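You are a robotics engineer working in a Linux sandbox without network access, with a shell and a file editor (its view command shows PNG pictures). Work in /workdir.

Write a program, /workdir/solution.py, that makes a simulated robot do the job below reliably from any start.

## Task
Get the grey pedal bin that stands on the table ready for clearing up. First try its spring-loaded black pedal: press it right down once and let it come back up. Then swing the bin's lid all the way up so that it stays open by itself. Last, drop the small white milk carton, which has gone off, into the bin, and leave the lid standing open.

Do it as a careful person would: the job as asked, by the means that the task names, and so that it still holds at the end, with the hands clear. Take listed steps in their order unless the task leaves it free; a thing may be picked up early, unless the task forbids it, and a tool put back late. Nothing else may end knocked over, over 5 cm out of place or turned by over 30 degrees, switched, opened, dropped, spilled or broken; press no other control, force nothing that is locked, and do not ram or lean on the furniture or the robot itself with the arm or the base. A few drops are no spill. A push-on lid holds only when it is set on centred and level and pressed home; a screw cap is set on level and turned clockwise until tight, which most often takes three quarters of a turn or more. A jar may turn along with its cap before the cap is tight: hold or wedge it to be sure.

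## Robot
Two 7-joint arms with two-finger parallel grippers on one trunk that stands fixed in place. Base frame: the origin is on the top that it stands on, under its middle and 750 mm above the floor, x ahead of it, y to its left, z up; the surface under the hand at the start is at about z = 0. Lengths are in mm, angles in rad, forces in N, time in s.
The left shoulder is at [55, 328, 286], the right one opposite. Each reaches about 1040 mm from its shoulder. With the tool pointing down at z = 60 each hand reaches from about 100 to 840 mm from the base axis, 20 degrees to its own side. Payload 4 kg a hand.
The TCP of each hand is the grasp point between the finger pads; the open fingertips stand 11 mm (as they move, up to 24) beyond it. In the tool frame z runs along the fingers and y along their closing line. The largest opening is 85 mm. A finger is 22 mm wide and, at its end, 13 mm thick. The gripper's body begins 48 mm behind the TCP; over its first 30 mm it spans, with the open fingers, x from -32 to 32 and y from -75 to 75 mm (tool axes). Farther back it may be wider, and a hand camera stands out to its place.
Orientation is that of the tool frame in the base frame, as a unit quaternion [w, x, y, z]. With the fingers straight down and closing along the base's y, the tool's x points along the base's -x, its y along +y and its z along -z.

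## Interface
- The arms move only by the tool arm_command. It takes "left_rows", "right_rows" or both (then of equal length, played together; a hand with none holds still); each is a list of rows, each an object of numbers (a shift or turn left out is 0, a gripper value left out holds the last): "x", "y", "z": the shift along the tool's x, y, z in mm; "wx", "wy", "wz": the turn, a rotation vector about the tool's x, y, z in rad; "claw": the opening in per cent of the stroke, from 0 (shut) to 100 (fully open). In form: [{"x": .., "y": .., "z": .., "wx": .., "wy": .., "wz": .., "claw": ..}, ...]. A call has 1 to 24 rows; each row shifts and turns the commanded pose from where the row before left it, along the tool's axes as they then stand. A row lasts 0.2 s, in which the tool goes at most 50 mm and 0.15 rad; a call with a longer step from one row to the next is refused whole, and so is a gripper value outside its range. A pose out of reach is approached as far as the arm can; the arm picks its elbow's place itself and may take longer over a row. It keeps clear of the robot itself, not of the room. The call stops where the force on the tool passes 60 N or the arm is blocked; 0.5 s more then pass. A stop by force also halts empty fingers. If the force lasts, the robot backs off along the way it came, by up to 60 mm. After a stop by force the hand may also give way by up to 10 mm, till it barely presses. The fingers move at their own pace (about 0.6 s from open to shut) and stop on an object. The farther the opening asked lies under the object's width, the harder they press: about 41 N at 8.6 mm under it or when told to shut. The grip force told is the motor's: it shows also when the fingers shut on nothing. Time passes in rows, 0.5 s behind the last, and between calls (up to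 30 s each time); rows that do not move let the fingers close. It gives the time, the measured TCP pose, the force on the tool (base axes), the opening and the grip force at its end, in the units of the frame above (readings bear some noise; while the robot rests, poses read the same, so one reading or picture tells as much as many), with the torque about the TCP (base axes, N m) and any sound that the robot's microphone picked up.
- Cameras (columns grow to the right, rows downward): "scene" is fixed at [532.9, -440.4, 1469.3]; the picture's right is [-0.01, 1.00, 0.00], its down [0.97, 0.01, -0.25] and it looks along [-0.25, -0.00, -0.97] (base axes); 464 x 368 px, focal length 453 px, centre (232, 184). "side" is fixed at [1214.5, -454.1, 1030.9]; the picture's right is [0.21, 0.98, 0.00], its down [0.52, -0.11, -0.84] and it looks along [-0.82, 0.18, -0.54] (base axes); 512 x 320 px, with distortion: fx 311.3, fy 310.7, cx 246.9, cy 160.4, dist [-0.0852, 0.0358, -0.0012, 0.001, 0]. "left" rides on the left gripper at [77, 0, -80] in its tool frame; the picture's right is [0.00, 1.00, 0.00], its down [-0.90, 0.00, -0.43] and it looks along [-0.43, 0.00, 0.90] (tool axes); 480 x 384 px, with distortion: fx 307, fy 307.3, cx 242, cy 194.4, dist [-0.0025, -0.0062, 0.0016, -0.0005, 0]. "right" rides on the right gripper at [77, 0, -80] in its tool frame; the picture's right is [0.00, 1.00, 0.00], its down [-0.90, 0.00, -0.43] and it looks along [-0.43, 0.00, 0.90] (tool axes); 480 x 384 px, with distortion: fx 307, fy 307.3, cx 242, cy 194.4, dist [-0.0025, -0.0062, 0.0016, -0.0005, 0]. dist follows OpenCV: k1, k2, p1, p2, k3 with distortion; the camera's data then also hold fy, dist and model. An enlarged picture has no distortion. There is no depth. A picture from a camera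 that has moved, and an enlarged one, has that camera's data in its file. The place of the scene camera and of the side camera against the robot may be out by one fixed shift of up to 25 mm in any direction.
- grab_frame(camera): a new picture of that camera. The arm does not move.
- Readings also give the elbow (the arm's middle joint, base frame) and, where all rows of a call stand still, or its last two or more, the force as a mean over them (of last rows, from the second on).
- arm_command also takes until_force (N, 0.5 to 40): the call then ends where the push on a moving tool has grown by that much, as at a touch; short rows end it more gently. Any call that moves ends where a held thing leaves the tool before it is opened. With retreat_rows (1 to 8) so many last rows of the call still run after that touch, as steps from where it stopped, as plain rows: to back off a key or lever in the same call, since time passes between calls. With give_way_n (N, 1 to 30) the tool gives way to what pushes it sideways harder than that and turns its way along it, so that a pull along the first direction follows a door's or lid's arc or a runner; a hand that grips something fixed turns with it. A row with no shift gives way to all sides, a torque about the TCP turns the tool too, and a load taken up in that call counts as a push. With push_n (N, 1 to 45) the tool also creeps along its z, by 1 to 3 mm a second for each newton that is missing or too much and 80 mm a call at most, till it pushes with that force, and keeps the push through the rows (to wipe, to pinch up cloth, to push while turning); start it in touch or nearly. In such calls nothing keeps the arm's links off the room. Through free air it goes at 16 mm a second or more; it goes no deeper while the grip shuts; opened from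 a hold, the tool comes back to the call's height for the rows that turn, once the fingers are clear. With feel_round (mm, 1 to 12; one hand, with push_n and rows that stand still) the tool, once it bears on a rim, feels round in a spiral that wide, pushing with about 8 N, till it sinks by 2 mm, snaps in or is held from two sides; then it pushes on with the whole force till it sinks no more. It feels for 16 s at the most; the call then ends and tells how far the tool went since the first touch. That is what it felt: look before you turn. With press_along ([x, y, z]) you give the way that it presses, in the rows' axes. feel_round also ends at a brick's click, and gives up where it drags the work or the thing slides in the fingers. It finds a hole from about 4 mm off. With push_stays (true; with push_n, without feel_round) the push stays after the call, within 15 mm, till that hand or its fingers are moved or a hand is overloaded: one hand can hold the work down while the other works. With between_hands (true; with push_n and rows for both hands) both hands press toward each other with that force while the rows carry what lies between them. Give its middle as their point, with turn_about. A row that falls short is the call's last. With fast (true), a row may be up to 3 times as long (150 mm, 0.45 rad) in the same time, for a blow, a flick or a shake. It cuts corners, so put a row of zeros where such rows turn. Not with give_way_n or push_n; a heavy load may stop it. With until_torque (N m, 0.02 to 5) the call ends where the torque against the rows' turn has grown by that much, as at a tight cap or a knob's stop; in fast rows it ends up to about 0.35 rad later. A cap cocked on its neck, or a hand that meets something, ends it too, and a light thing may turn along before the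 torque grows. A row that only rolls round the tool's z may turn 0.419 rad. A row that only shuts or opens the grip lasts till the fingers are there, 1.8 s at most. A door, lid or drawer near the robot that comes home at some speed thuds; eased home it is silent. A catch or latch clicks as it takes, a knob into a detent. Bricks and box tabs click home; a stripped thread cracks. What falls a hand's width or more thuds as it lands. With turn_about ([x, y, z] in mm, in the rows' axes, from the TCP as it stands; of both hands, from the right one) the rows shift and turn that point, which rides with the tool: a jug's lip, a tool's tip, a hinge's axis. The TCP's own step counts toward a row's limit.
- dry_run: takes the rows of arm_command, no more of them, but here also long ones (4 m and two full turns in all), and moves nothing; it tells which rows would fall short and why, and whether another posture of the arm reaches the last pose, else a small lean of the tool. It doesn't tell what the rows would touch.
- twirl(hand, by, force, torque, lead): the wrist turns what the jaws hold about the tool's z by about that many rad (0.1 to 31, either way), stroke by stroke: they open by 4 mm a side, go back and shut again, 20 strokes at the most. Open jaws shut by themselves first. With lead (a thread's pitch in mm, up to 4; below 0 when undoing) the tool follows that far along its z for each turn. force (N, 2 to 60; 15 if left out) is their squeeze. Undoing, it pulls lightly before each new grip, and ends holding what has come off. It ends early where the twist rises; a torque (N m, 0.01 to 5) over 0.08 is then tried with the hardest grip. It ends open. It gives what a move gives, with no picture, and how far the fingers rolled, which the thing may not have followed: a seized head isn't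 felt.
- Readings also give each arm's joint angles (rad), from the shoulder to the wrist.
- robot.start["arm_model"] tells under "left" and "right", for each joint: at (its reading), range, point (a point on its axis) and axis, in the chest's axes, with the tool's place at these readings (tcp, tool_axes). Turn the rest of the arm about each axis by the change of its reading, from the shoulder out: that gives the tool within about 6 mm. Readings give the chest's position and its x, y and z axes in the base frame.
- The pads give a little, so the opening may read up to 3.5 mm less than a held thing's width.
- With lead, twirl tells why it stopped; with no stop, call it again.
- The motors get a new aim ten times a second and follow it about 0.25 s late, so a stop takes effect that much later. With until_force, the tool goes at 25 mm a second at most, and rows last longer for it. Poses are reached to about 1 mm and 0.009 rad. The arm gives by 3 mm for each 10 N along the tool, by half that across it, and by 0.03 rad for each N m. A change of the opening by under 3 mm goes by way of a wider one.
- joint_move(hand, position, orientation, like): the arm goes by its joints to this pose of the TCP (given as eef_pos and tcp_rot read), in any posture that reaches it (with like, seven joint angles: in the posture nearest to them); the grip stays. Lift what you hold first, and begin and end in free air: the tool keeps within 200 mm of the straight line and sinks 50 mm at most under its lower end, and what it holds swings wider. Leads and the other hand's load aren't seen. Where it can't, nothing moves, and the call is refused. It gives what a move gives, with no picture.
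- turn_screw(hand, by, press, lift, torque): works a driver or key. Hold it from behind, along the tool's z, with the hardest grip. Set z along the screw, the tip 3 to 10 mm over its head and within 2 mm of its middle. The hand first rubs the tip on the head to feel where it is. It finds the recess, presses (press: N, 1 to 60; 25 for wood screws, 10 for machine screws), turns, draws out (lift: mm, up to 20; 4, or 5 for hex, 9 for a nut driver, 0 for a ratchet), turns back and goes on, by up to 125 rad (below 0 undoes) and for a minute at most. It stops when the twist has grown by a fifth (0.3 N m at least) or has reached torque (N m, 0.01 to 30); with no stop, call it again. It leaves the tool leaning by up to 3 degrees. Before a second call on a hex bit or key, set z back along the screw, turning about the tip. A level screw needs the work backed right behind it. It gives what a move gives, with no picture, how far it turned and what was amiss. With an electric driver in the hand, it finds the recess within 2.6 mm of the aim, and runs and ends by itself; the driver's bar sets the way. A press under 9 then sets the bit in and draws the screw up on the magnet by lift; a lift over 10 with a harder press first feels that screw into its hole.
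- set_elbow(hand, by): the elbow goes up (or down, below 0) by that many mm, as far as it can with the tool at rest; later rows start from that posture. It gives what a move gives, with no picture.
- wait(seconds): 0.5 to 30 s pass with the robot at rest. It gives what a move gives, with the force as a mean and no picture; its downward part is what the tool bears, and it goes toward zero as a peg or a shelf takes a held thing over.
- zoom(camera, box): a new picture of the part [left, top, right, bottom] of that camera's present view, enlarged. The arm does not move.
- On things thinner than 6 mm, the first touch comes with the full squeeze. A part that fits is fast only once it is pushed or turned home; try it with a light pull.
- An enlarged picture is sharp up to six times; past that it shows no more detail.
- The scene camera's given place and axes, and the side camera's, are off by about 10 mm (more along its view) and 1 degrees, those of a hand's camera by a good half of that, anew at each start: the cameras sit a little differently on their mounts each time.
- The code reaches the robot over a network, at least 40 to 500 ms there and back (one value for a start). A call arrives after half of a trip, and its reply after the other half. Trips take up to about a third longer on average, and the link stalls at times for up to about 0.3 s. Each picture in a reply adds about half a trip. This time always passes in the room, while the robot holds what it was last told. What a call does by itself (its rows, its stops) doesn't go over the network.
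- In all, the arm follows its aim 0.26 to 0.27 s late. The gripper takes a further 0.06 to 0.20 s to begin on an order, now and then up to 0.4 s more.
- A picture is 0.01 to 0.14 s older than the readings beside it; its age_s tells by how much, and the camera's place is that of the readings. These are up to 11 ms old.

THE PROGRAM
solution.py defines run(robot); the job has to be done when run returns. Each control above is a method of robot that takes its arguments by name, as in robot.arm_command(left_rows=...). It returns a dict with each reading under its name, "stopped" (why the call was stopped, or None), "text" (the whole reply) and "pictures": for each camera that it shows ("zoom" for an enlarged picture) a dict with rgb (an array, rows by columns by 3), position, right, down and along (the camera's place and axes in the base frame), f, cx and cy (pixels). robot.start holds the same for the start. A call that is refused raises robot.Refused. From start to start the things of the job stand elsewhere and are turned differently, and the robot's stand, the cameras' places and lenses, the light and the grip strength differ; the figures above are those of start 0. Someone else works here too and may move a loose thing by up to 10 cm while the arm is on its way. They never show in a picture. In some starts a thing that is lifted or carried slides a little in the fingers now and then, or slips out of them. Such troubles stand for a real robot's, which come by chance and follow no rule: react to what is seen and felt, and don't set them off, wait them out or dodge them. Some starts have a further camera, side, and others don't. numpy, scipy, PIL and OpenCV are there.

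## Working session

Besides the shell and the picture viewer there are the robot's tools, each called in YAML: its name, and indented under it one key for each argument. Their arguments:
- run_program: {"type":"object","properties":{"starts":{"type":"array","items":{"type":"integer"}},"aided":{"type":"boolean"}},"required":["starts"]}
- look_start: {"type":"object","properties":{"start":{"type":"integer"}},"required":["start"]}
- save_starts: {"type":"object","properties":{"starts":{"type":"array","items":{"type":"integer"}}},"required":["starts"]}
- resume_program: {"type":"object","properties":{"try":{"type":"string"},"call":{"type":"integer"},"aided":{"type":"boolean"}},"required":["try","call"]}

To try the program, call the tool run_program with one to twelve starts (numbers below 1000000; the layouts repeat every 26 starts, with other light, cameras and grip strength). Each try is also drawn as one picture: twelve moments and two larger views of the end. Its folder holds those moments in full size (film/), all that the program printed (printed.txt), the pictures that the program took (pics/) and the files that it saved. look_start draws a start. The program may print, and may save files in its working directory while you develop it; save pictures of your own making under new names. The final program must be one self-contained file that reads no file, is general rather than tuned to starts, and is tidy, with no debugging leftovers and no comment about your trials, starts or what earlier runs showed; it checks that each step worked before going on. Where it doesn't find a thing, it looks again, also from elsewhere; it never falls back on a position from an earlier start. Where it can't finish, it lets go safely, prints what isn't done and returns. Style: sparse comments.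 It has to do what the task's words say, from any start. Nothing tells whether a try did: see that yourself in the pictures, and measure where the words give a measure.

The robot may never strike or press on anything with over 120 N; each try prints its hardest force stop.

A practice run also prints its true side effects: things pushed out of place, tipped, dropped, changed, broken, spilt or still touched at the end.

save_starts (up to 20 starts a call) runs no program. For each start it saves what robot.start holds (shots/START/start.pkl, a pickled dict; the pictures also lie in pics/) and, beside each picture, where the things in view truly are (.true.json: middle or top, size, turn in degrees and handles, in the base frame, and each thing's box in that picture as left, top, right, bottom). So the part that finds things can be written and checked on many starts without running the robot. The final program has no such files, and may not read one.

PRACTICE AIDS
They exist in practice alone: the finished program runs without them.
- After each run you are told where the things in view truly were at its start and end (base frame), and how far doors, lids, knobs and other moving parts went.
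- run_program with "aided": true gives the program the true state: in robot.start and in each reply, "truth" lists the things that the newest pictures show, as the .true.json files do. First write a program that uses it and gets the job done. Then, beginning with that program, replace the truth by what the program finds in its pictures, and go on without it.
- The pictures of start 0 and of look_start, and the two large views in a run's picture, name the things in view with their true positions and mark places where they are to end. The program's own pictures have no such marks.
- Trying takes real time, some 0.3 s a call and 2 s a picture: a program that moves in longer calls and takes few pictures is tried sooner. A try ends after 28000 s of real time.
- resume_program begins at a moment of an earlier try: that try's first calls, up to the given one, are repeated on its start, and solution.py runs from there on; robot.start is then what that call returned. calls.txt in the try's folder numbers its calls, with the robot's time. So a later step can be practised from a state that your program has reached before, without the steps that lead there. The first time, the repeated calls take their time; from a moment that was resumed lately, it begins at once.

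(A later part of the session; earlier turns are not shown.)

View /workdir/view/m_scene_12.png

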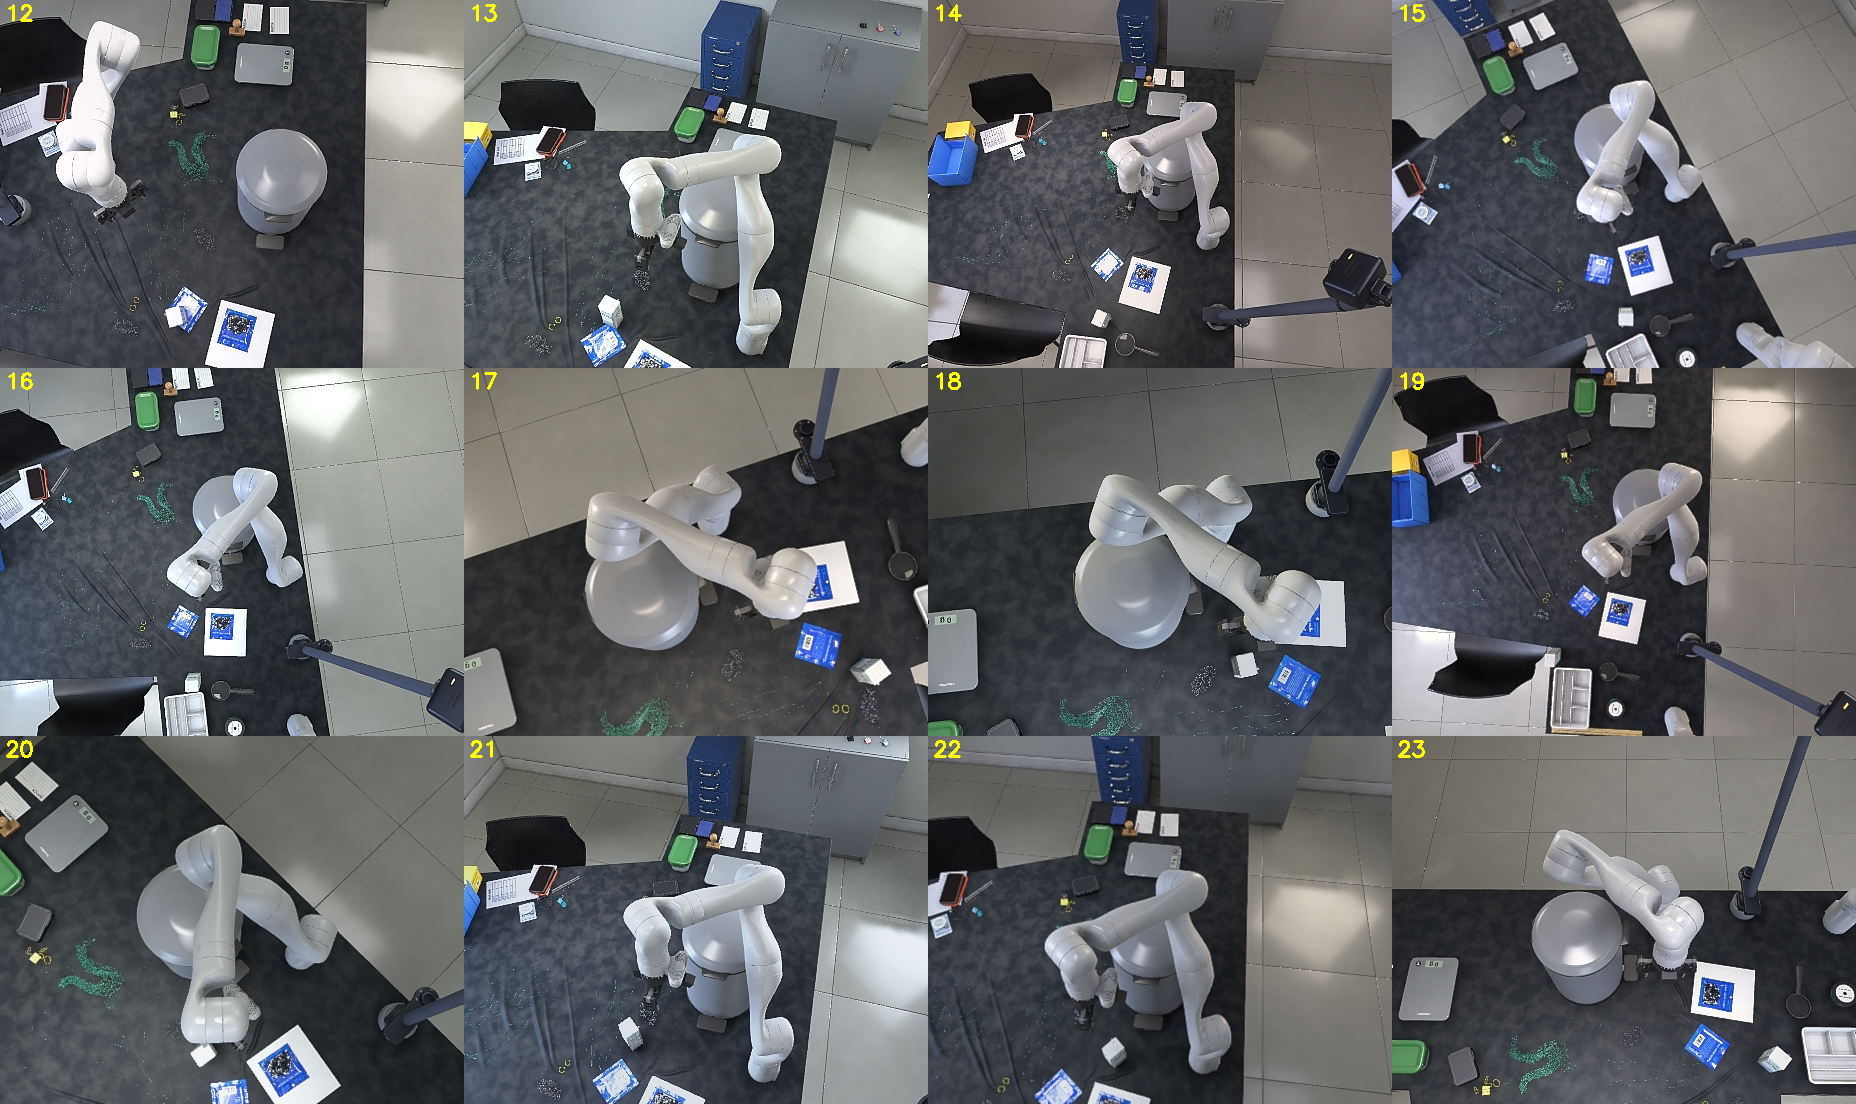

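View /workdir/view/m_side_0.png

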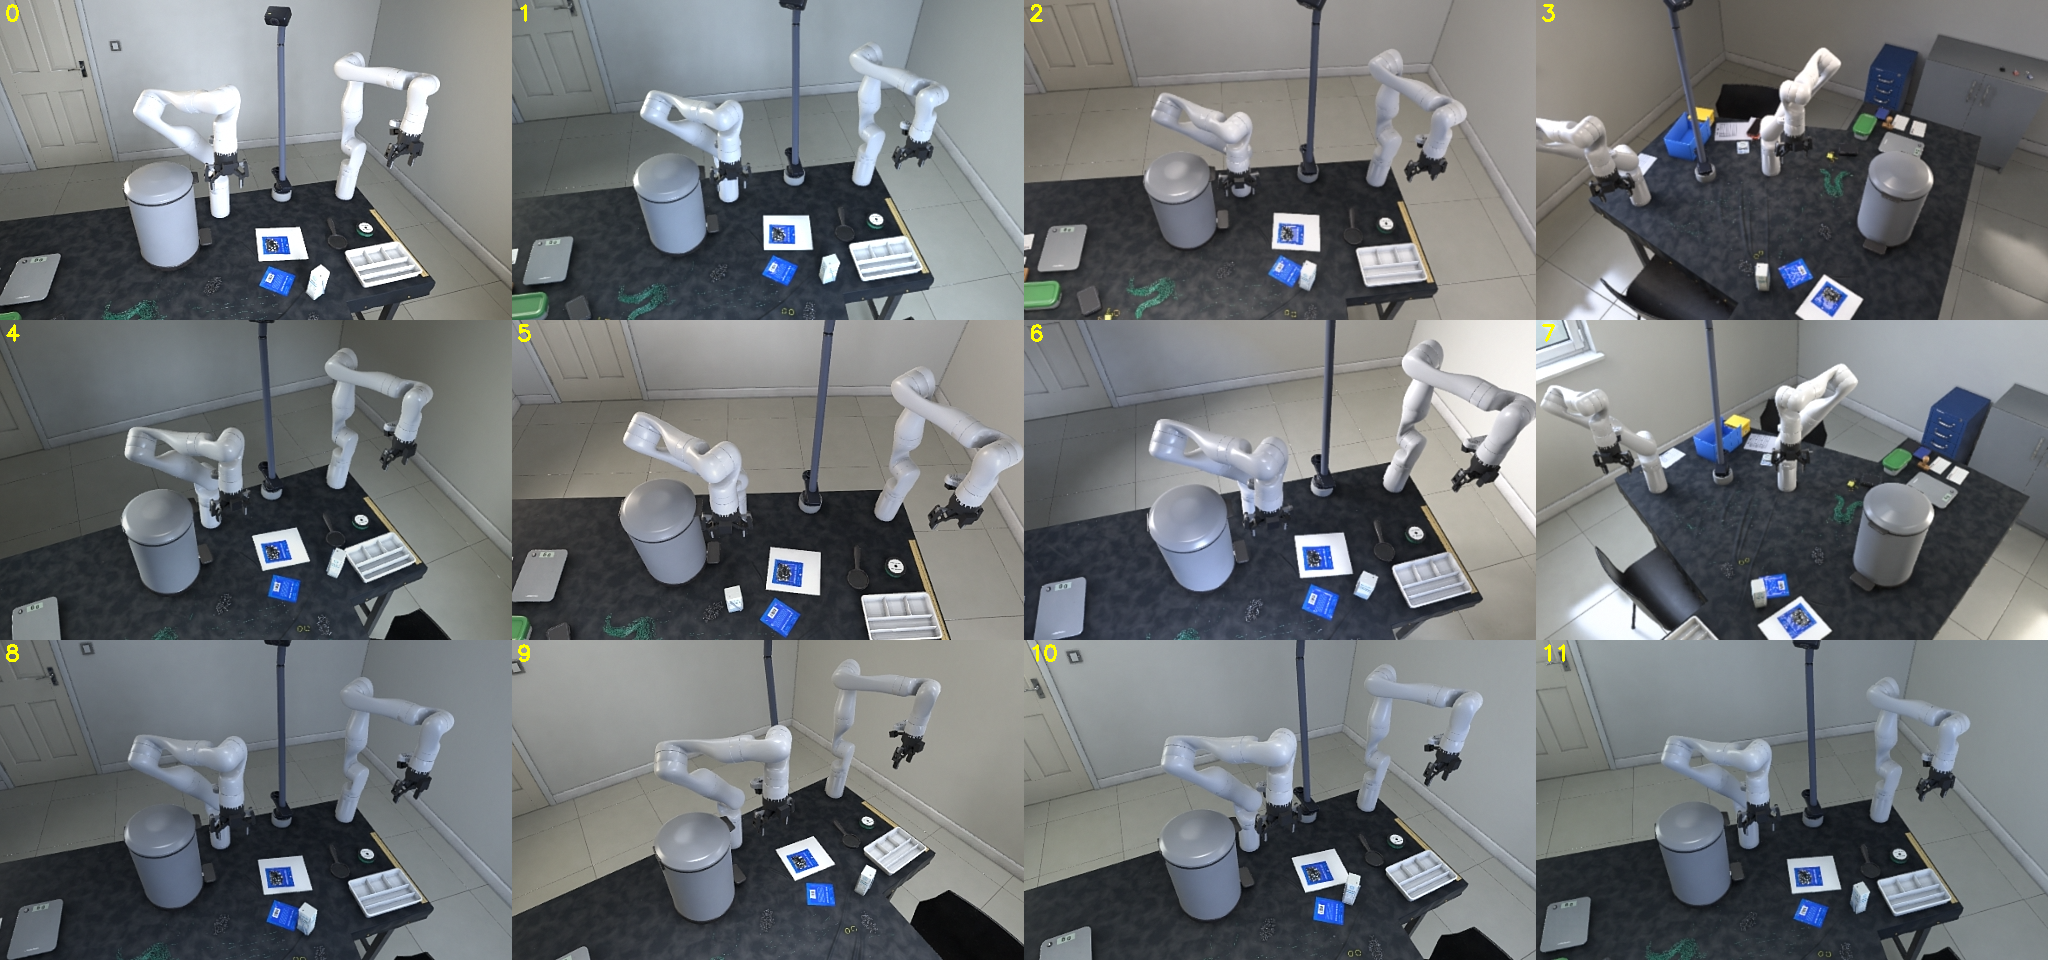

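```bash
cd /workdir; mkdir -p dev; cat > dev/lib0.py <<'E'
import numpy as np, cv2, pickle, time
from scipy.spatial.transform import Rotation as Rot

def unit(v):
    v=np.asarray(v,float); return v/np.linalg.norm(v)
def quat2R(q): return Rot.from_quat([q[1],q[2],q[3],q[0]]).as_matrix()
def R2quat(R):
    x,y,z,w=Rot.from_matrix(R).as_quat(); return [float(w),float(x),float(y),float(z)]
def frame(z,x):
    z=unit(z); x=np.asarray(x,float); x=unit(x-z*(x@z)); return np.column_stack([x,np.cross(z,x),z])
def rot(axis,a): return Rot.from_rotvec(unit(axis)*a).as_matrix()
UP=np.array([0,0,1.])

class H:
    def __init__(s,robot,side):
        s.r=robot; s.side=side; s.last=robot.start; s.log=[]
    def pose(s):
        return np.array(s.last[s.side+'_eef_pos'],float),quat2R(s.last[s.side+'_tcp_rot'])
    def q(s): return np.array(s.last[s.side+'_joint angles'])
    def show(s,tag=''):
        l=s.last;d=s.side
        print(tag,'t',l['time'],'p',l[d+'_eef_pos'],'F',l[d+'_force'],'w',l[d+'_gripper_width'],'q',l[d+'_joint angles'],'el',l[d+'_elbow'],'stop',l['stopped'])
    def rows(s,path,step=45,turn=0.13,claw=None):
        p,R=s.pose(); out=[]
        for p1,R1 in path:
            p1=np.asarray(p1,float)
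            w=Rot.from_matrix(R.T@R1).as_rotvec(); d=p1-p
            n=max(1,int(np.ceil(max(np.linalg.norm(d)/step,np.linalg.norm(w)/turn))))
            for i in range(n):
                t=R.T@d/n
                row=dict(x=t[0],y=t[1],z=t[2],wx=w[0]/n,wy=w[1]/n,wz=w[2]/n)
                if claw is not None: row['claw']=claw
                out.append({k:float(v) for k,v in row.items()})
                R=R@Rot.from_rotvec(w/n).as_matrix()
            p=p1
        return out
    def go(s,path,step=45,turn=0.13,claw=None,**kw):
        rows=s.rows(path,step,turn,claw)
        for i in range(0,len(rows),24):
            s.last=s.r.arm_command(**{s.side+'_rows':rows[i:i+24]},**kw)
            if s.last['stopped']: break
        return s.last
    def jm(s,p,R,like=None):
        kw={} if like is None else {'like':[float(a) for a in like]}
        s.last=s.r.joint_move(hand=s.side,position=[float(a) for a in p],orientation=R2quat(R),**kw)
        return s.last
def truth(rep,name):
    for t in rep.get('truth',[]) if isinstance(rep.get('truth'),list) else rep['truth']['things']:
        if t['name']==name: return t
E
cat > dev/e1.py <<'E'
def run(robot):
    s=robot.start
    print(str(s['truth'])[:600])
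    h=H(robot,'right')
    r=robot.zoom(camera='side',box=[100,140,260,290]); print(r['text']); print({k:v for k,v in r['pictures']['zoom'].items() if k!='rgb'}, r['pictures']['zoom']['rgb'].shape, list(r))
    r=robot.zoom(camera='side',box=[290,250,350,310]); print(r['pictures']['zoom']['rgb'].shape)
    p,R=h.pose()
    h.go([(p+[0,0,150],R)]); h.show('up'); print(h.last['text']); print(list(h.last['pictures']))
    R1=frame([0,-1,-1.2],[0,0,1])
    for k,(pp,RR) in enumerate([([380,-200,520],frame([0,-.3,-1],[-1,0,0])),([300,-250,450],frame([0,-1,-1.2],[-1,0,0]))]):
        print(robot.dry_run(right_rows=h.rows([(pp,RR)])[:24])['text'])
        h.go([(pp,RR)]); h.show('v%d'%k)
        r=robot.grab_frame(camera='right'); print(r['time'])
    r=robot.zoom(camera='right',box=[0,0,480,384]); print(r['pictures']['zoom']['rgb'].shape,r['time'])
    r=robot.zoom(camera='right',box=[120,96,360,288]); print(r['pictures']['zoom']['rgb'].shape,r['time'])
    r=robot.zoom(camera='scene',box=[0,0,464,368]); print(r['pictures']['zoom']['rgb'].shape,r['time'])
E
cat dev/lib0.py dev/e1.py > solution.py
```

```text
(no output)
```

run_program:
  starts: [0]
  aided: true

```text
start 0: the program crashed; ended at 6 s after 6 calls; force stops 0; side effects: bin lid was not taken as far as it goes; picture: runs/003_start0/film.png
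truly, at the start (base frame, mm): pedal middle [250.0, -420.0, 39.0], turned to -0.0 degrees (shut 0.0, open 6.0); pedal bin lid middle [250.0, -569.0, 363.0], turned to -0.0 degrees (shut 0.0, open 94.0); milk carton middle [586.0, -48.0, 63.0], turned -155.0 degrees; spool of braid middle [330.0, 300.0, 11.0], turned -98.0 degrees; long wooden rule middle [410.0, 411.0, 2.0], turned 0.0 degrees; pedal bin middle [250.0, -570.0, 173.0], turned -180.0 degrees; sorting tray middle [530.0, 260.0, 18.0], turned -90.0 degrees; magnifying glass middle [320.0, 150.0, 9.0], turned -10.0 degrees; hook rig middle [555.0, -364.0, 0.0]; hook pouch middle [333.0, -131.0, 11.0]; hook rig middle [575.0, -353.0, 0.0]; empty pouch middle [505.0, -168.0, 2.0]
truly, at the end (base frame, mm): pedal middle [250.0, -420.0, 39.0], turned to -0.0 degrees (shut 0.0, open 6.0); pedal bin lid middle [250.0, -569.0, 363.0], turned to -0.0 degrees (shut 0.0, open 94.0); milk carton middle [586.0, -48.0, 63.0], turned -155.0 degrees; spool of braid middle [330.0, 300.0, 11.0], turned -98.0 degrees; long wooden rule middle [410.0, 411.0, 2.0], turned 0.0 degrees; sorting tray middle [530.0, 260.0, 18.0], turned -90.0 degrees; magnifying glass middle [320.0, 150.0, 9.0], turned -10.0 degrees
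truly, parts that move: pedal turns from 0 (shut) to 6 (open) degrees: -0 at the start, -0 to -0 on the way, -0 at the end; pedal bin lid turns from 0 (shut) to 94 (open) degrees: -0 at the start, -0 to -0 on the way, -0 at the end
tre': [250.0, -569.0, 363.0], 'handles': [[250.0, -433.0, 351.0]], 'moves': 'turns', 'axis': [1.0, 0.0, 0.0], 'pivot': [250.0, -695.0, 349.0], 'now': -0.0, 'shut_open': [0.0, 94.0]}, {'name': 'milk carton', 'centre': [586.0, -48.0, 63.0], 'size': [52.0, 57.0, 124.0], 'yaw': -155.0, 'tilt': 2, 'foot_top_z': [0.0, 126.0]}, {'name': 'spool of braid', 'centre': [330.0,
2.06 times; it has an f, cx and cy of its own
{'position': array([1214.5, -454.1, 1030.9]), 'right': array([0.2143, 0.9768, 0.    ]), 'down': array([ 0.5235, -0.1148, -0.8443]), 'along': array([-0.8247,  0.1809, -0.5359]), 'f': 642.6, 'cx': 399.0, 'cy': 42.8, 'age_s': 0.023} (320, 512, 3) ['stopped', 'text', '2.06 times; it has an f, cx and cy of its own', 'truth', 'pictures']
(320, 512, 3)
up t 3.1 p [373.5, -335.7, 540.6] F [-0.2, 0.4, -0.3] w 85.3 q [2.077, -0.129, 1.927, 1.04, 0.136, 2.049, 3.06] el [93.7, -364.5, 701.8] stop None
time: 3.1
left_eef_pos: [373.6, 335.4, 390.0]
left_tcp_rot: [0.0, 0.0, 1.0, 0.0]
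left_force: [1.7, -0.6, -0.3]
left_wrist_torque: [0.01, -0.01, -0.02]
left_gripper_width: 85.5
left_grasp_force: 0.1
left_joint angles: [-1.861, -0.258, -1.452, 1.567, -0.257, 1.604, -2.738]
left_elbow: [83.0, 220.7, 691.1]
right_eef_pos: [373.5, -335.7, 540.6]
right_tcp_rot: [0.002, -0.001, 1.0, 0.001]
right_force: [-0.2, 0.4, -0.3]
right_wrist_torque: [0.02, 0.04, -0.02]
right_gripper_width: 85.3
right_grasp_force: 0.0
right_joint angles: [2.077, -0.129, 1.927, 1.04, 0.136, 2.049, 3.06]
right_elbow: [93.7, -364.5, 701.8]
right joints allow a turn about the tool's z of: [6.283, 0.0]
chest position: [0.1, -0.1, 285.6]
chest axes: [[1.0, 0.0, 0.0], [0.0, 1.0, 0.0], [0.0, 0.0, 1.0]]
[]
right hand would fall short: row 3, 4 (row 3: joint 1, 6 at its end (1 is at the shoulder); short by 19.0 mm and 0.035 rad; no clear posture reaches the last pose from here; it does with the tool turned by [0.262, 0.0, 0.0] rad about the base axes)
v0 t 5.3 p [378.0, -246.1, 524.5] F [0.9, -0.2, -0.2] w 85.3 q [3.021, -0.152, 2.524, 1.035, 0.29, 2.056, 2.77] el [122.5, -318.5, 703.1] stop None
Traceback (most recent call last):
  File "solution.py", line 62, in run
    r=robot.grab_frame(camera='right'); print(r['time'])
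                                              ~^^^^^^^^
KeyError: 'time'
```

```bash
cd /workdir; cat > dev/kin0.py <<'E'

def skew(a): return np.array([[0,-a[2],a[1]],[a[2],0,-a[0]],[-a[1],a[0],0.]])
def logR(R): return Rot.from_matrix(R).as_rotvec()
class Kin:
    def __init__(s,start,side):
        m=start['arm_model'][side]
        c=np.array(start['chest position'],float); A=np.array(start['chest axes'],float).T
        s.at=np.array(m['at']); s.lo,s.hi=np.array(m['range']).T
        s.pt=np.array(m['point'])@A.T+c; ax=np.array(m['axis'])@A.T; s.ax=ax/np.linalg.norm(ax,axis=1)[:,None]
        s.tcp=A@np.array(m['tcp'])+c; u,_,v=np.linalg.svd(A@np.array(m['tool_axes']).T); s.R0=u@v
        s.K=[skew(a) for a in s.ax]; s.K2=[k@k for k in s.K]
    def fk(s,q):
        R=np.eye(3); t=np.zeros(3); P=np.empty((7,3)); A=np.empty((7,3)); d=q-s.at
        for i in range(7):
            P[i]=R@s.pt[i]+t; A[i]=R@s.ax[i]
            R=R@(np.eye(3)+np.sin(d[i])*s.K[i]+(1-np.cos(d[i]))*s.K2[i]); t=P[i]-R@s.pt[i]
        return R@s.tcp+t,R@s.R0,P,A
    def ik(s,p,R,q,margin=0.08,n=60):
        q=np.clip(q,s.lo+margin,s.hi-margin)
        for _ in range(n):
            p0,R0,P,A=s.fk(q)
            e=np.r_[(p-p0)/300,logR(R@R0.T)]
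            if np.linalg.norm(e)<5e-4: return q
            J=np.r_[np.cross(A,p0-P).T/300,A.T]
            for _ in range(3):
                dq=J.T@np.linalg.solve(J@J.T+1e-3*np.eye(6),e)
                b=((q<=s.lo+margin+1e-6)&(dq<0))|((q>=s.hi-margin-1e-6)&(dq>0))
                if not b.any(): break
                J[:,b]=0
            dq*=min(1,0.5/max(np.abs(dq).max(),1e-9))
            q=np.clip(q+dq,s.lo+margin,s.hi-margin)
        return None
E
cat > /tmp/t.py <<'E'
exec(open('dev/lib0.py').read()); exec(open('dev/kin0.py').read())
np.set_printoptions(precision=2,suppress=True,linewidth=200)
s=pickle.load(open('shots/0/start.pkl','rb'))
k=Kin(s,'right')
for q in ([2.077, -0.129, 1.927, 1.04, 0.136, 2.049, 3.06],[3.021, -0.152, 2.524, 1.035, 0.29, 2.056, 2.77]):
    p,R,P,A=k.fk(np.array(q)); print(p,P[3])
for side in ('left','right'):
    k=Kin(s,side); p,R,P,A=k.fk(np.zeros(7)); print(p,R,'\n',np.c_[P,A])
k=Kin(s,'right'); q=k.at
for pp,RR in [([330,-250,430],frame([0,-1,-1.5],[-1,0,0])),([400,-250,380],frame([0,-1,-1.],[0,1,0])),([400,-250,380],frame([0,-1,-1.],[-1,0,0])),([560,-400,400],frame([0,0,-1.],[1,1,0]))]:
    q2=k.ik(np.array(pp),RR,q); print(q2, None if q2 is None else k.fk(q2)[2][3])
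E
python3 /tmp/t.py; ls runs/003_start0 runs/003_start0/pics; cat runs/003_start0/calls.txt
```

```text
[ 373.53 -335.31  540.52] [  95.76 -365.42  703.67]
[ 378.29 -246.89  523.89] [ 121.81 -320.42  702.1 ]
[  59.96  328.43 1330.33] [[-1. -0. -0.]
 [ 0. -1. -0.]
 [-0. -0.  1.]] 
 [[  60.1   329.9   157.3     0.      0.     -1.  ]
 [  60.15  335.31  285.6     0.      1.      0.  ]
 [  60.11  341.64  496.07   -0.     -0.      1.  ]
 [  60.06  335.27  706.45    0.      1.      0.  ]
 [  60.07  328.86  914.94   -0.     -0.      1.  ]
 [  60.03  328.66 1020.83    0.      1.      0.  ]
 [  59.98  328.48 1188.33   -0.     -0.      1.  ]]
[  60.3  -328.6  1330.16] [[-1.  0.  0.]
 [-0. -1.  0.]
 [ 0.  0.  1.]] 
 [[  60.1  -330.1   157.3     0.      0.      1.  ]
 [  60.08 -335.47  285.6    -0.      1.      0.  ]
 [  60.1  -341.85  496.     -0.     -0.     -1.  ]
 [  60.19 -335.42  706.39    0.      1.     -0.  ]
 [  60.25 -329.08  914.8     0.     -0.     -1.  ]
 [  60.23 -328.86 1020.66    0.      1.     -0.  ]
 [  60.2  -328.64 1188.06   -0.     -0.     -1.  ]]
None None
[1.5  0.65 1.4  1.5  0.14 1.62 1.46] [ 88.77 -71.88 616.83]
None None
[ 2.53 -0.59  2.19  0.95  0.49  1.79  0.64] [ 257.98 -449.06  637.78]
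runs/003_start0:
calls.txt
film
film.png
pics
printed.txt
solution.py

runs/003_start0/pics:
000_left.json
000_left.png
000_right.json
000_right.png
000_scene.json
000_scene.png
000_side.json
000_side.png
001_zoom.json
001_zoom.png
002_zoom.json
002_zoom.png
007_right.json
007_right.png
1 0.1 s zoom
2 0.3 s zoom
3 3.1 s arm_command
4 3.2 s dry_run
5 5.3 s arm_command
6 5.4 s grab_frame
```

```bash
cd /workdir; cat > dev/e1.py <<'E'
def run(robot):
    np.set_printoptions(precision=3,suppress=True,linewidth=200)
    s=robot.start
    h=H(robot,'right'); k=Kin(s,'right')
    rng=np.random.default_rng(0)
    def visit(pp,RR,zooms=()):
        pp=np.array(pp,float); best=None
        for t in range(30):
            q=k.ik(pp,RR,h.q()+rng.normal(size=7)*min(t,6)*0.2,margin=0.15)
            if q is not None and k.fk(q)[2][3][2]>600 and (best is None or np.abs(q-h.q()).sum()<np.abs(best-h.q()).sum()): best=q
        print('want',best)
        if best is None: return
        try: h.jm(pp,RR,best)
        except robot.Refused as e: print('refused',e); return
        h.show('got'); print(h.last['text'].split('chest axes')[1])
        r=robot.grab_frame(camera='right')
        for z in zooms:
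            r=robot.zoom(camera='right',box=z); print(r['pictures']['zoom']['rgb'].shape,r['text'])
    visit([380,-280,380],frame([-.5,-1,-.3],[0,0,1]),[[120,0,360,192]])
    visit([400,-300,300],frame([-.5,-1,-.5],[0,0,1]),[[0,0,480,384]])
    visit([540,-150,250],frame([0.3,0.5,-1],[0,0,1]),[[120,96,360,288]])
    r=robot.zoom(camera='scene',box=[100,100,300,260]); print(r['pictures']['zoom']['rgb'].shape,r['text'])
    r=robot.zoom(camera='side',box=[110,150,230,280]); print(r['pictures']['zoom']['rgb'].shape,r['text'])
E
cat dev/lib0.py dev/kin0.py dev/e1.py > solution.py
```

```text
(no output)
```

run_program:
  starts: [0]
  aided: true

```text
start 0: the program ran to its end; ended at 12 s after 5 calls; force stops 0; side effects: bin lid was not taken as far as it goes; picture: runs/004_start0/film.png
truly, at the start (base frame, mm): pedal middle [250.0, -420.0, 39.0], turned to -0.0 degrees (shut 0.0, open 6.0); pedal bin lid middle [250.0, -569.0, 363.0], turned to -0.0 degrees (shut 0.0, open 94.0); milk carton middle [586.0, -48.0, 63.0], turned -155.0 degrees; spool of braid middle [330.0, 300.0, 11.0], turned -98.0 degrees; long wooden rule middle [410.0, 411.0, 2.0], turned 0.0 degrees; pedal bin middle [250.0, -570.0, 173.0], turned -180.0 degrees; sorting tray middle [530.0, 260.0, 18.0], turned -90.0 degrees; magnifying glass middle [320.0, 150.0, 9.0], turned -10.0 degrees; hook rig middle [555.0, -364.0, 0.0]; hook pouch middle [333.0, -131.0, 11.0]; hook rig middle [575.0, -353.0, 0.0]; empty pouch middle [505.0, -168.0, 2.0]
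truly, at the end (base frame, mm): pedal middle [250.0, -420.0, 39.0], turned to -0.0 degrees (shut 0.0, open 6.0); pedal bin lid middle [250.0, -569.0, 363.0], turned to -0.0 degrees (shut 0.0, open 94.0); milk carton middle [586.0, -48.0, 63.0], turned -155.0 degrees; empty pouch middle [505.0, -168.0, 2.0]; rubber band middle [678.0, -190.0, 1.0]; rubber band middle [686.0, -165.0, 1.0]; hook pouch middle [333.0, -131.0, 11.0]; hook rig middle [575.0, -353.0, 0.0]; hook rig middle [555.0, -364.0, 0.0]; foam board middle [320.0, -103.0, 3.0], turned -99.0 degrees; short fishing line middle [760.0, -104.0, 0.0]; hook rig middle [611.0, -371.0, 0.0]; spool of braid middle [330.0, 300.0, 11.0], turned -98.0 degrees; long wooden rule middle [410.0, 411.0, 2.0], turned 0.0 degrees; sorting tray middle [530.0, 260.0, 18.0], turned -90.0 degrees; magnifying glass middle [320.0, 150.0, 9.0], turned -10.0 degrees
truly, parts that move: pedal turns from 0 (shut) to 6 (open) degrees: -0 at the start, -0 to -0 on the way, -0 at the end; pedal bin lid turns from 0 (shut) to 94 (open) degrees: -0 at the start, -0 to -0 on the way, -0 at the end
want None
want None
want [ 2.36  -0.74   1.709  1.828  0.65   0.77   0.228]
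got t 11.0 p [540.1, -150.3, 249.9] F [-0.2, 0.5, -0.2] w 85.3 q [2.358, -0.744, 1.707, 1.827, 0.651, 0.771, 0.229] el [265.7, -517.5, 597.8] stop None
: [[1.0, 0.0, 0.0], [0.0, 1.0, 0.0], [0.0, 0.0, 1.0]]
(384, 480, 3) 2.00 times; it has an f, cx and cy of its own
(368, 464, 3) 2.30 times; it has an f, cx and cy of its own
(320, 512, 3) 2.39 times; it has an f, cx and cy of its own
```

```bash
cd /workdir; cat > tools/rm.py <<'E'
import sys, glob, cv2, numpy as np, os
# montage: rm.py out cols scale files...
out=sys.argv[1]; cols=int(sys.argv[2]); sc=float(sys.argv[3]); ims=[]
for f in sys.argv[4:]:
    im=cv2.imread(f); im=cv2.resize(im,None,fx=sc,fy=sc,interpolation=cv2.INTER_AREA if sc<1 else cv2.INTER_CUBIC)
    cv2.putText(im,'/'.join(f.split('/')[-3:]).replace('pics/','').replace('.png',''),(3,12),0,0.4,(0,255,255),1); ims.append(im)
H=max(i.shape[0] for i in ims);W=max(i.shape[1] for i in ims)
rows=(len(ims)+cols-1)//cols
o=np.zeros((rows*H,cols*W,3),np.uint8)
for k,im in enumerate(ims): o[k//cols*H:k//cols*H+im.shape[0],k%cols*W:k%cols*W+im.shape[1]]=im
cv2.imwrite('view/'+out+'.png',o)
E
ls runs/004_start0/pics; python3 tools/rm.py a 2 1.2 $(ls runs/004_start0/pics/*.png | grep -v 000_)
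```

```text
000_left.json
000_left.png
000_right.json
000_right.png
000_scene.json
000_scene.png
000_side.json
000_side.png
003_right.json
003_right.png
004_zoom.json
004_zoom.png
005_zoom.json
005_zoom.png
006_zoom.json
006_zoom.png
```

View /workdir/view/a.png

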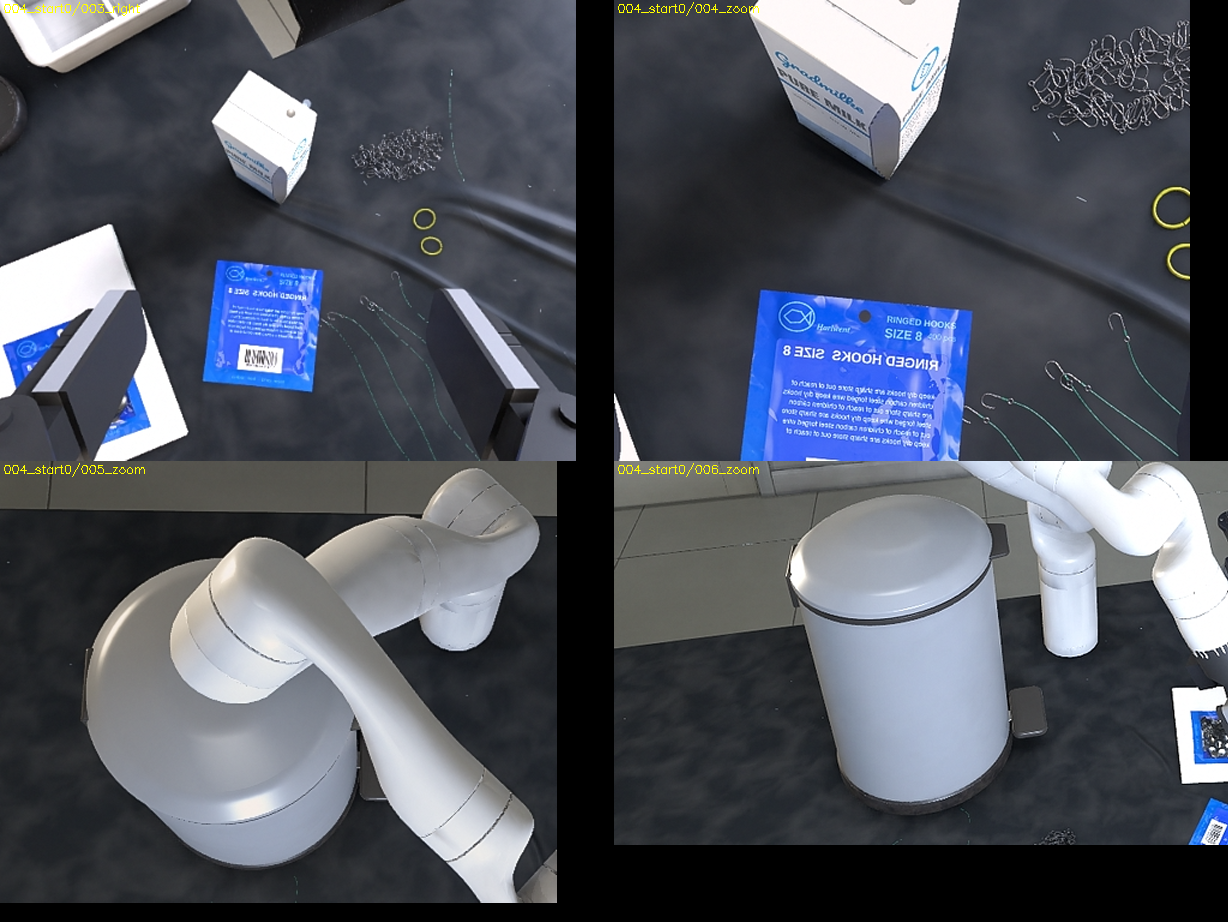

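```bash
cd /workdir; cat > dev/a_base.py <<'E'
"""Pedal bin: try the pedal, swing the lid open, drop the milk carton in. Lengths in mm, base frame."""
import cv2
import numpy as np
from scipy.optimize import least_squares
from scipy.spatial.transform import Rotation

UP = np.array([0.0, 0.0, 1.0])
DEG = np.pi / 180


class Failure(Exception):
    pass


def unit(v):
    v = np.asarray(v, float)
    return v / np.linalg.norm(v, axis=-1, keepdims=True)


def heading(angle):
    return np.array([np.cos(angle), np.sin(angle), 0.0])


def turn(axis, angle):
    return Rotation.from_rotvec(unit(axis) * angle).as_matrix()


def rotvec(R):
    return Rotation.from_matrix(R).as_rotvec()


def tool_frame(z, x):
    z = unit(z)
    x = unit(np.asarray(x, float) - z * np.dot(x, z))
    return np.column_stack([x, np.cross(z, x), z])


def wrap(angle, period=2 * np.pi):
    return (angle + period / 2) % period - period / 2
E
cat > dev/b_kin.py <<'E'


# ---------------------------------------------------------------- arm model

# Spheres round the links: (joint, next joint, fraction of the way, radius).
LINK_SPHERES = [(0, 1, 0.0, 50), (0, 1, 1.0, 75), (1, 3, 0.18, 66), (1, 3, 0.34, 54), (1, 3, 0.5, 50),
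                (1, 3, 0.66, 54), (1, 3, 0.83, 64), (1, 3, 1.0, 74), (3, 5, 0.22, 66), (3, 5, 0.42, 52),
                (3, 5, 0.62, 44), (3, 5, 0.8, 50), (3, 5, 1.0, 62), (5, 6, 0.35, 50), (5, 6, 0.68, 44)]
LINKS = len(LINK_SPHERES)
FINGERS = 4


def tool_spheres(opening):
    """Spheres (x, y, z, radius) round gripper and camera in the tool frame; the fingers come last."""
    w = opening / 2
    tip = 24 - 13 * (opening / 85) ** 2
    return np.array([[0, 0, -145, 46], [0, 0, -110, 44], [0, 0, -76, 36], [52, 0, -122, 34], [80, 0, -94, 34],
                     [0, 42, -72, 28], [0, -42, -72, 28], [0, 28 + 0.6 * w, -42, 23], [0, -28 - 0.6 * w, -42, 23],
                     [0, w + 9, -14, 15], [0, -w - 9, -14, 15], [0, w + 4, tip - 11, 12], [0, -w - 4, tip - 11, 12]])


class Kinematics:
    def __init__(self, start, side):
        model = start["arm_model"][side]
        origin, axes = np.array(start["chest position"], float), np.array(start["chest axes"], float)
        self.rest = np.array(model["at"])
        self.low, self.high = np.array(model["range"]).T
        self.points = np.array(model["point"]) @ axes + origin
        self.axes = unit(np.array(model["axis"]) @ axes)
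        self.tcp = np.array(model["tcp"]) @ axes + origin
        self.tool = Rotation.from_matrix((np.array(model["tool_axes"]) @ axes).T).as_matrix()
        self.cross = np.array([np.cross(np.eye(3), a) for a in self.axes])
        self.shoulder = self.points[1]

    def forward(self, Q):
        """TCP, tool rotation, joint points and joint axes for a batch of postures."""
        d = np.atleast_2d(Q) - self.rest
        n = len(d)
        R, t = np.tile(np.eye(3), (n, 1, 1)), np.zeros((n, 3))
        points, axes = np.empty((n, 7, 3)), np.empty((n, 7, 3))
        for i, K in enumerate(self.cross):
            points[:, i], axes[:, i] = R @ self.points[i] + t, R @ self.axes[i]
            a = d[:, i, None, None]
            R = R @ (np.eye(3) + np.sin(a) * K + (1 - np.cos(a)) * (K @ K))
            t = points[:, i] - R @ self.points[i]
        return R @ self.tcp + t, R @ self.tool, points, axes

    def inverse(self, p, R, Q, margin=0.1, steps=40):
        """Damped least squares from the seeds Q; gives the postures and which of them got there."""
        low, high = self.low + margin, self.high - margin
        Q = np.clip(np.atleast_2d(Q), low, high)
        p, R = np.broadcast_to(p, (len(Q), 3)), np.broadcast_to(R, (len(Q), 3, 3))
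        todo = np.arange(len(Q))
        for _ in range(steps):
            q = Q[todo]
            tcp, tool, points, axes = self.forward(q)
            error = np.hstack([(p[todo] - tcp) / 300, rotvec(R[todo] @ tool.transpose(0, 2, 1))])
            far = np.linalg.norm(error, axis=1) > 1e-3
            todo, q, error = todo[far], q[far], error[far, :, None]
            if not len(todo):
                break
            J = np.concatenate([np.cross(axes, tcp[:, None] - points) / 300, axes], 2)[far]
            for _ in range(2):
                dq = (J @ np.linalg.solve(J.transpose(0, 2, 1) @ J + 1e-3 * np.eye(6), error))[..., 0]
                J = J * ~(((q <= low) & (dq < 0)) | ((q >= high) & (dq > 0)))[..., None]
            dq *= np.minimum(1, 0.6 / (np.abs(dq).max(1, keepdims=True) + 1e-9))
            Q[todo] = np.clip(q + dq, low, high)
        reached = np.ones(len(Q), bool)
        reached[todo] = False
        return Q, reached

    def slack(self, Q):
        return np.minimum(Q - self.low, self.high - Q).min(-1)

    def spheres(self, Q, on_tool):
        tcp, tool, points, _ = self.forward(Q)
        a, b, part, radii = np.array(LINK_SPHERES).T
        links = points[:, a.astype(int)] * (1 - part[:, None]) + points[:, b.astype(int)] * part[:, None]
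        hand = tcp[:, None] + on_tool[:, :3] @ tool.transpose(0, 2, 1)
        return np.concatenate([links, hand], 1), np.concatenate([radii, on_tool[:, 3]])
E
cat > /tmp/t.py <<'E'
import pickle
exec(open('dev/a_base.py').read()); exec(open('dev/b_kin.py').read())
np.set_printoptions(precision=2,suppress=True,linewidth=200)
def proj(pic,X):
    d=X-pic['position']; c=np.stack([d@pic['right'],d@pic['down'],d@pic['along']],-1)
    x,y=c[...,0]/c[...,2],c[...,1]/c[...,2]
    if 'dist' in pic:
        k1,k2,p1,p2,k3=pic['dist']; r=x*x+y*y; g=1+k1*r+k2*r*r+k3*r**3
        x,y=x*g+2*p1*x*y+p2*(r+2*x*x),y*g+p1*(r+2*y*y)+2*p2*x*y
    return np.stack([pic['f']*x+pic['cx'],pic.get('fy',pic['f'])*y+pic['cy']],-1),c[...,2]
ims=[]
for i,cam in((5,'side'),(13,'scene')):
    s=pickle.load(open(f'shots/{i}/start.pkl','rb'))
    pic=s['pictures'][cam]; im=cv2.resize(pic['rgb'][:,:,::-1],None,fx=2,fy=2,interpolation=cv2.INTER_CUBIC)
    for side in('left','right'):
        k=Kinematics(s,side); C,r=k.spheres(np.array(s[side+'_joint angles']),tool_spheres(85))
        uv,z=proj(pic,C[0])
        for a,b,c in zip(uv,z,r): cv2.circle(im,tuple(int(x*2) for x in a),int(2*c*pic['f']/b),(0,0,255),1)
    ims.append(im[:640])
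cv2.imwrite('view/a.png',np.hstack(ims))
import time
t=time.time(); Q,ok=k.inverse(np.array([400,-200,200.]),tool_frame(-UP,[-1,0,0]),np.random.uniform(k.low,k.high,(500,7))); print(time.time()-t,ok.mean())
E
python3 /tmp/t.py
```

```text
0.22913169860839844 0.682
```

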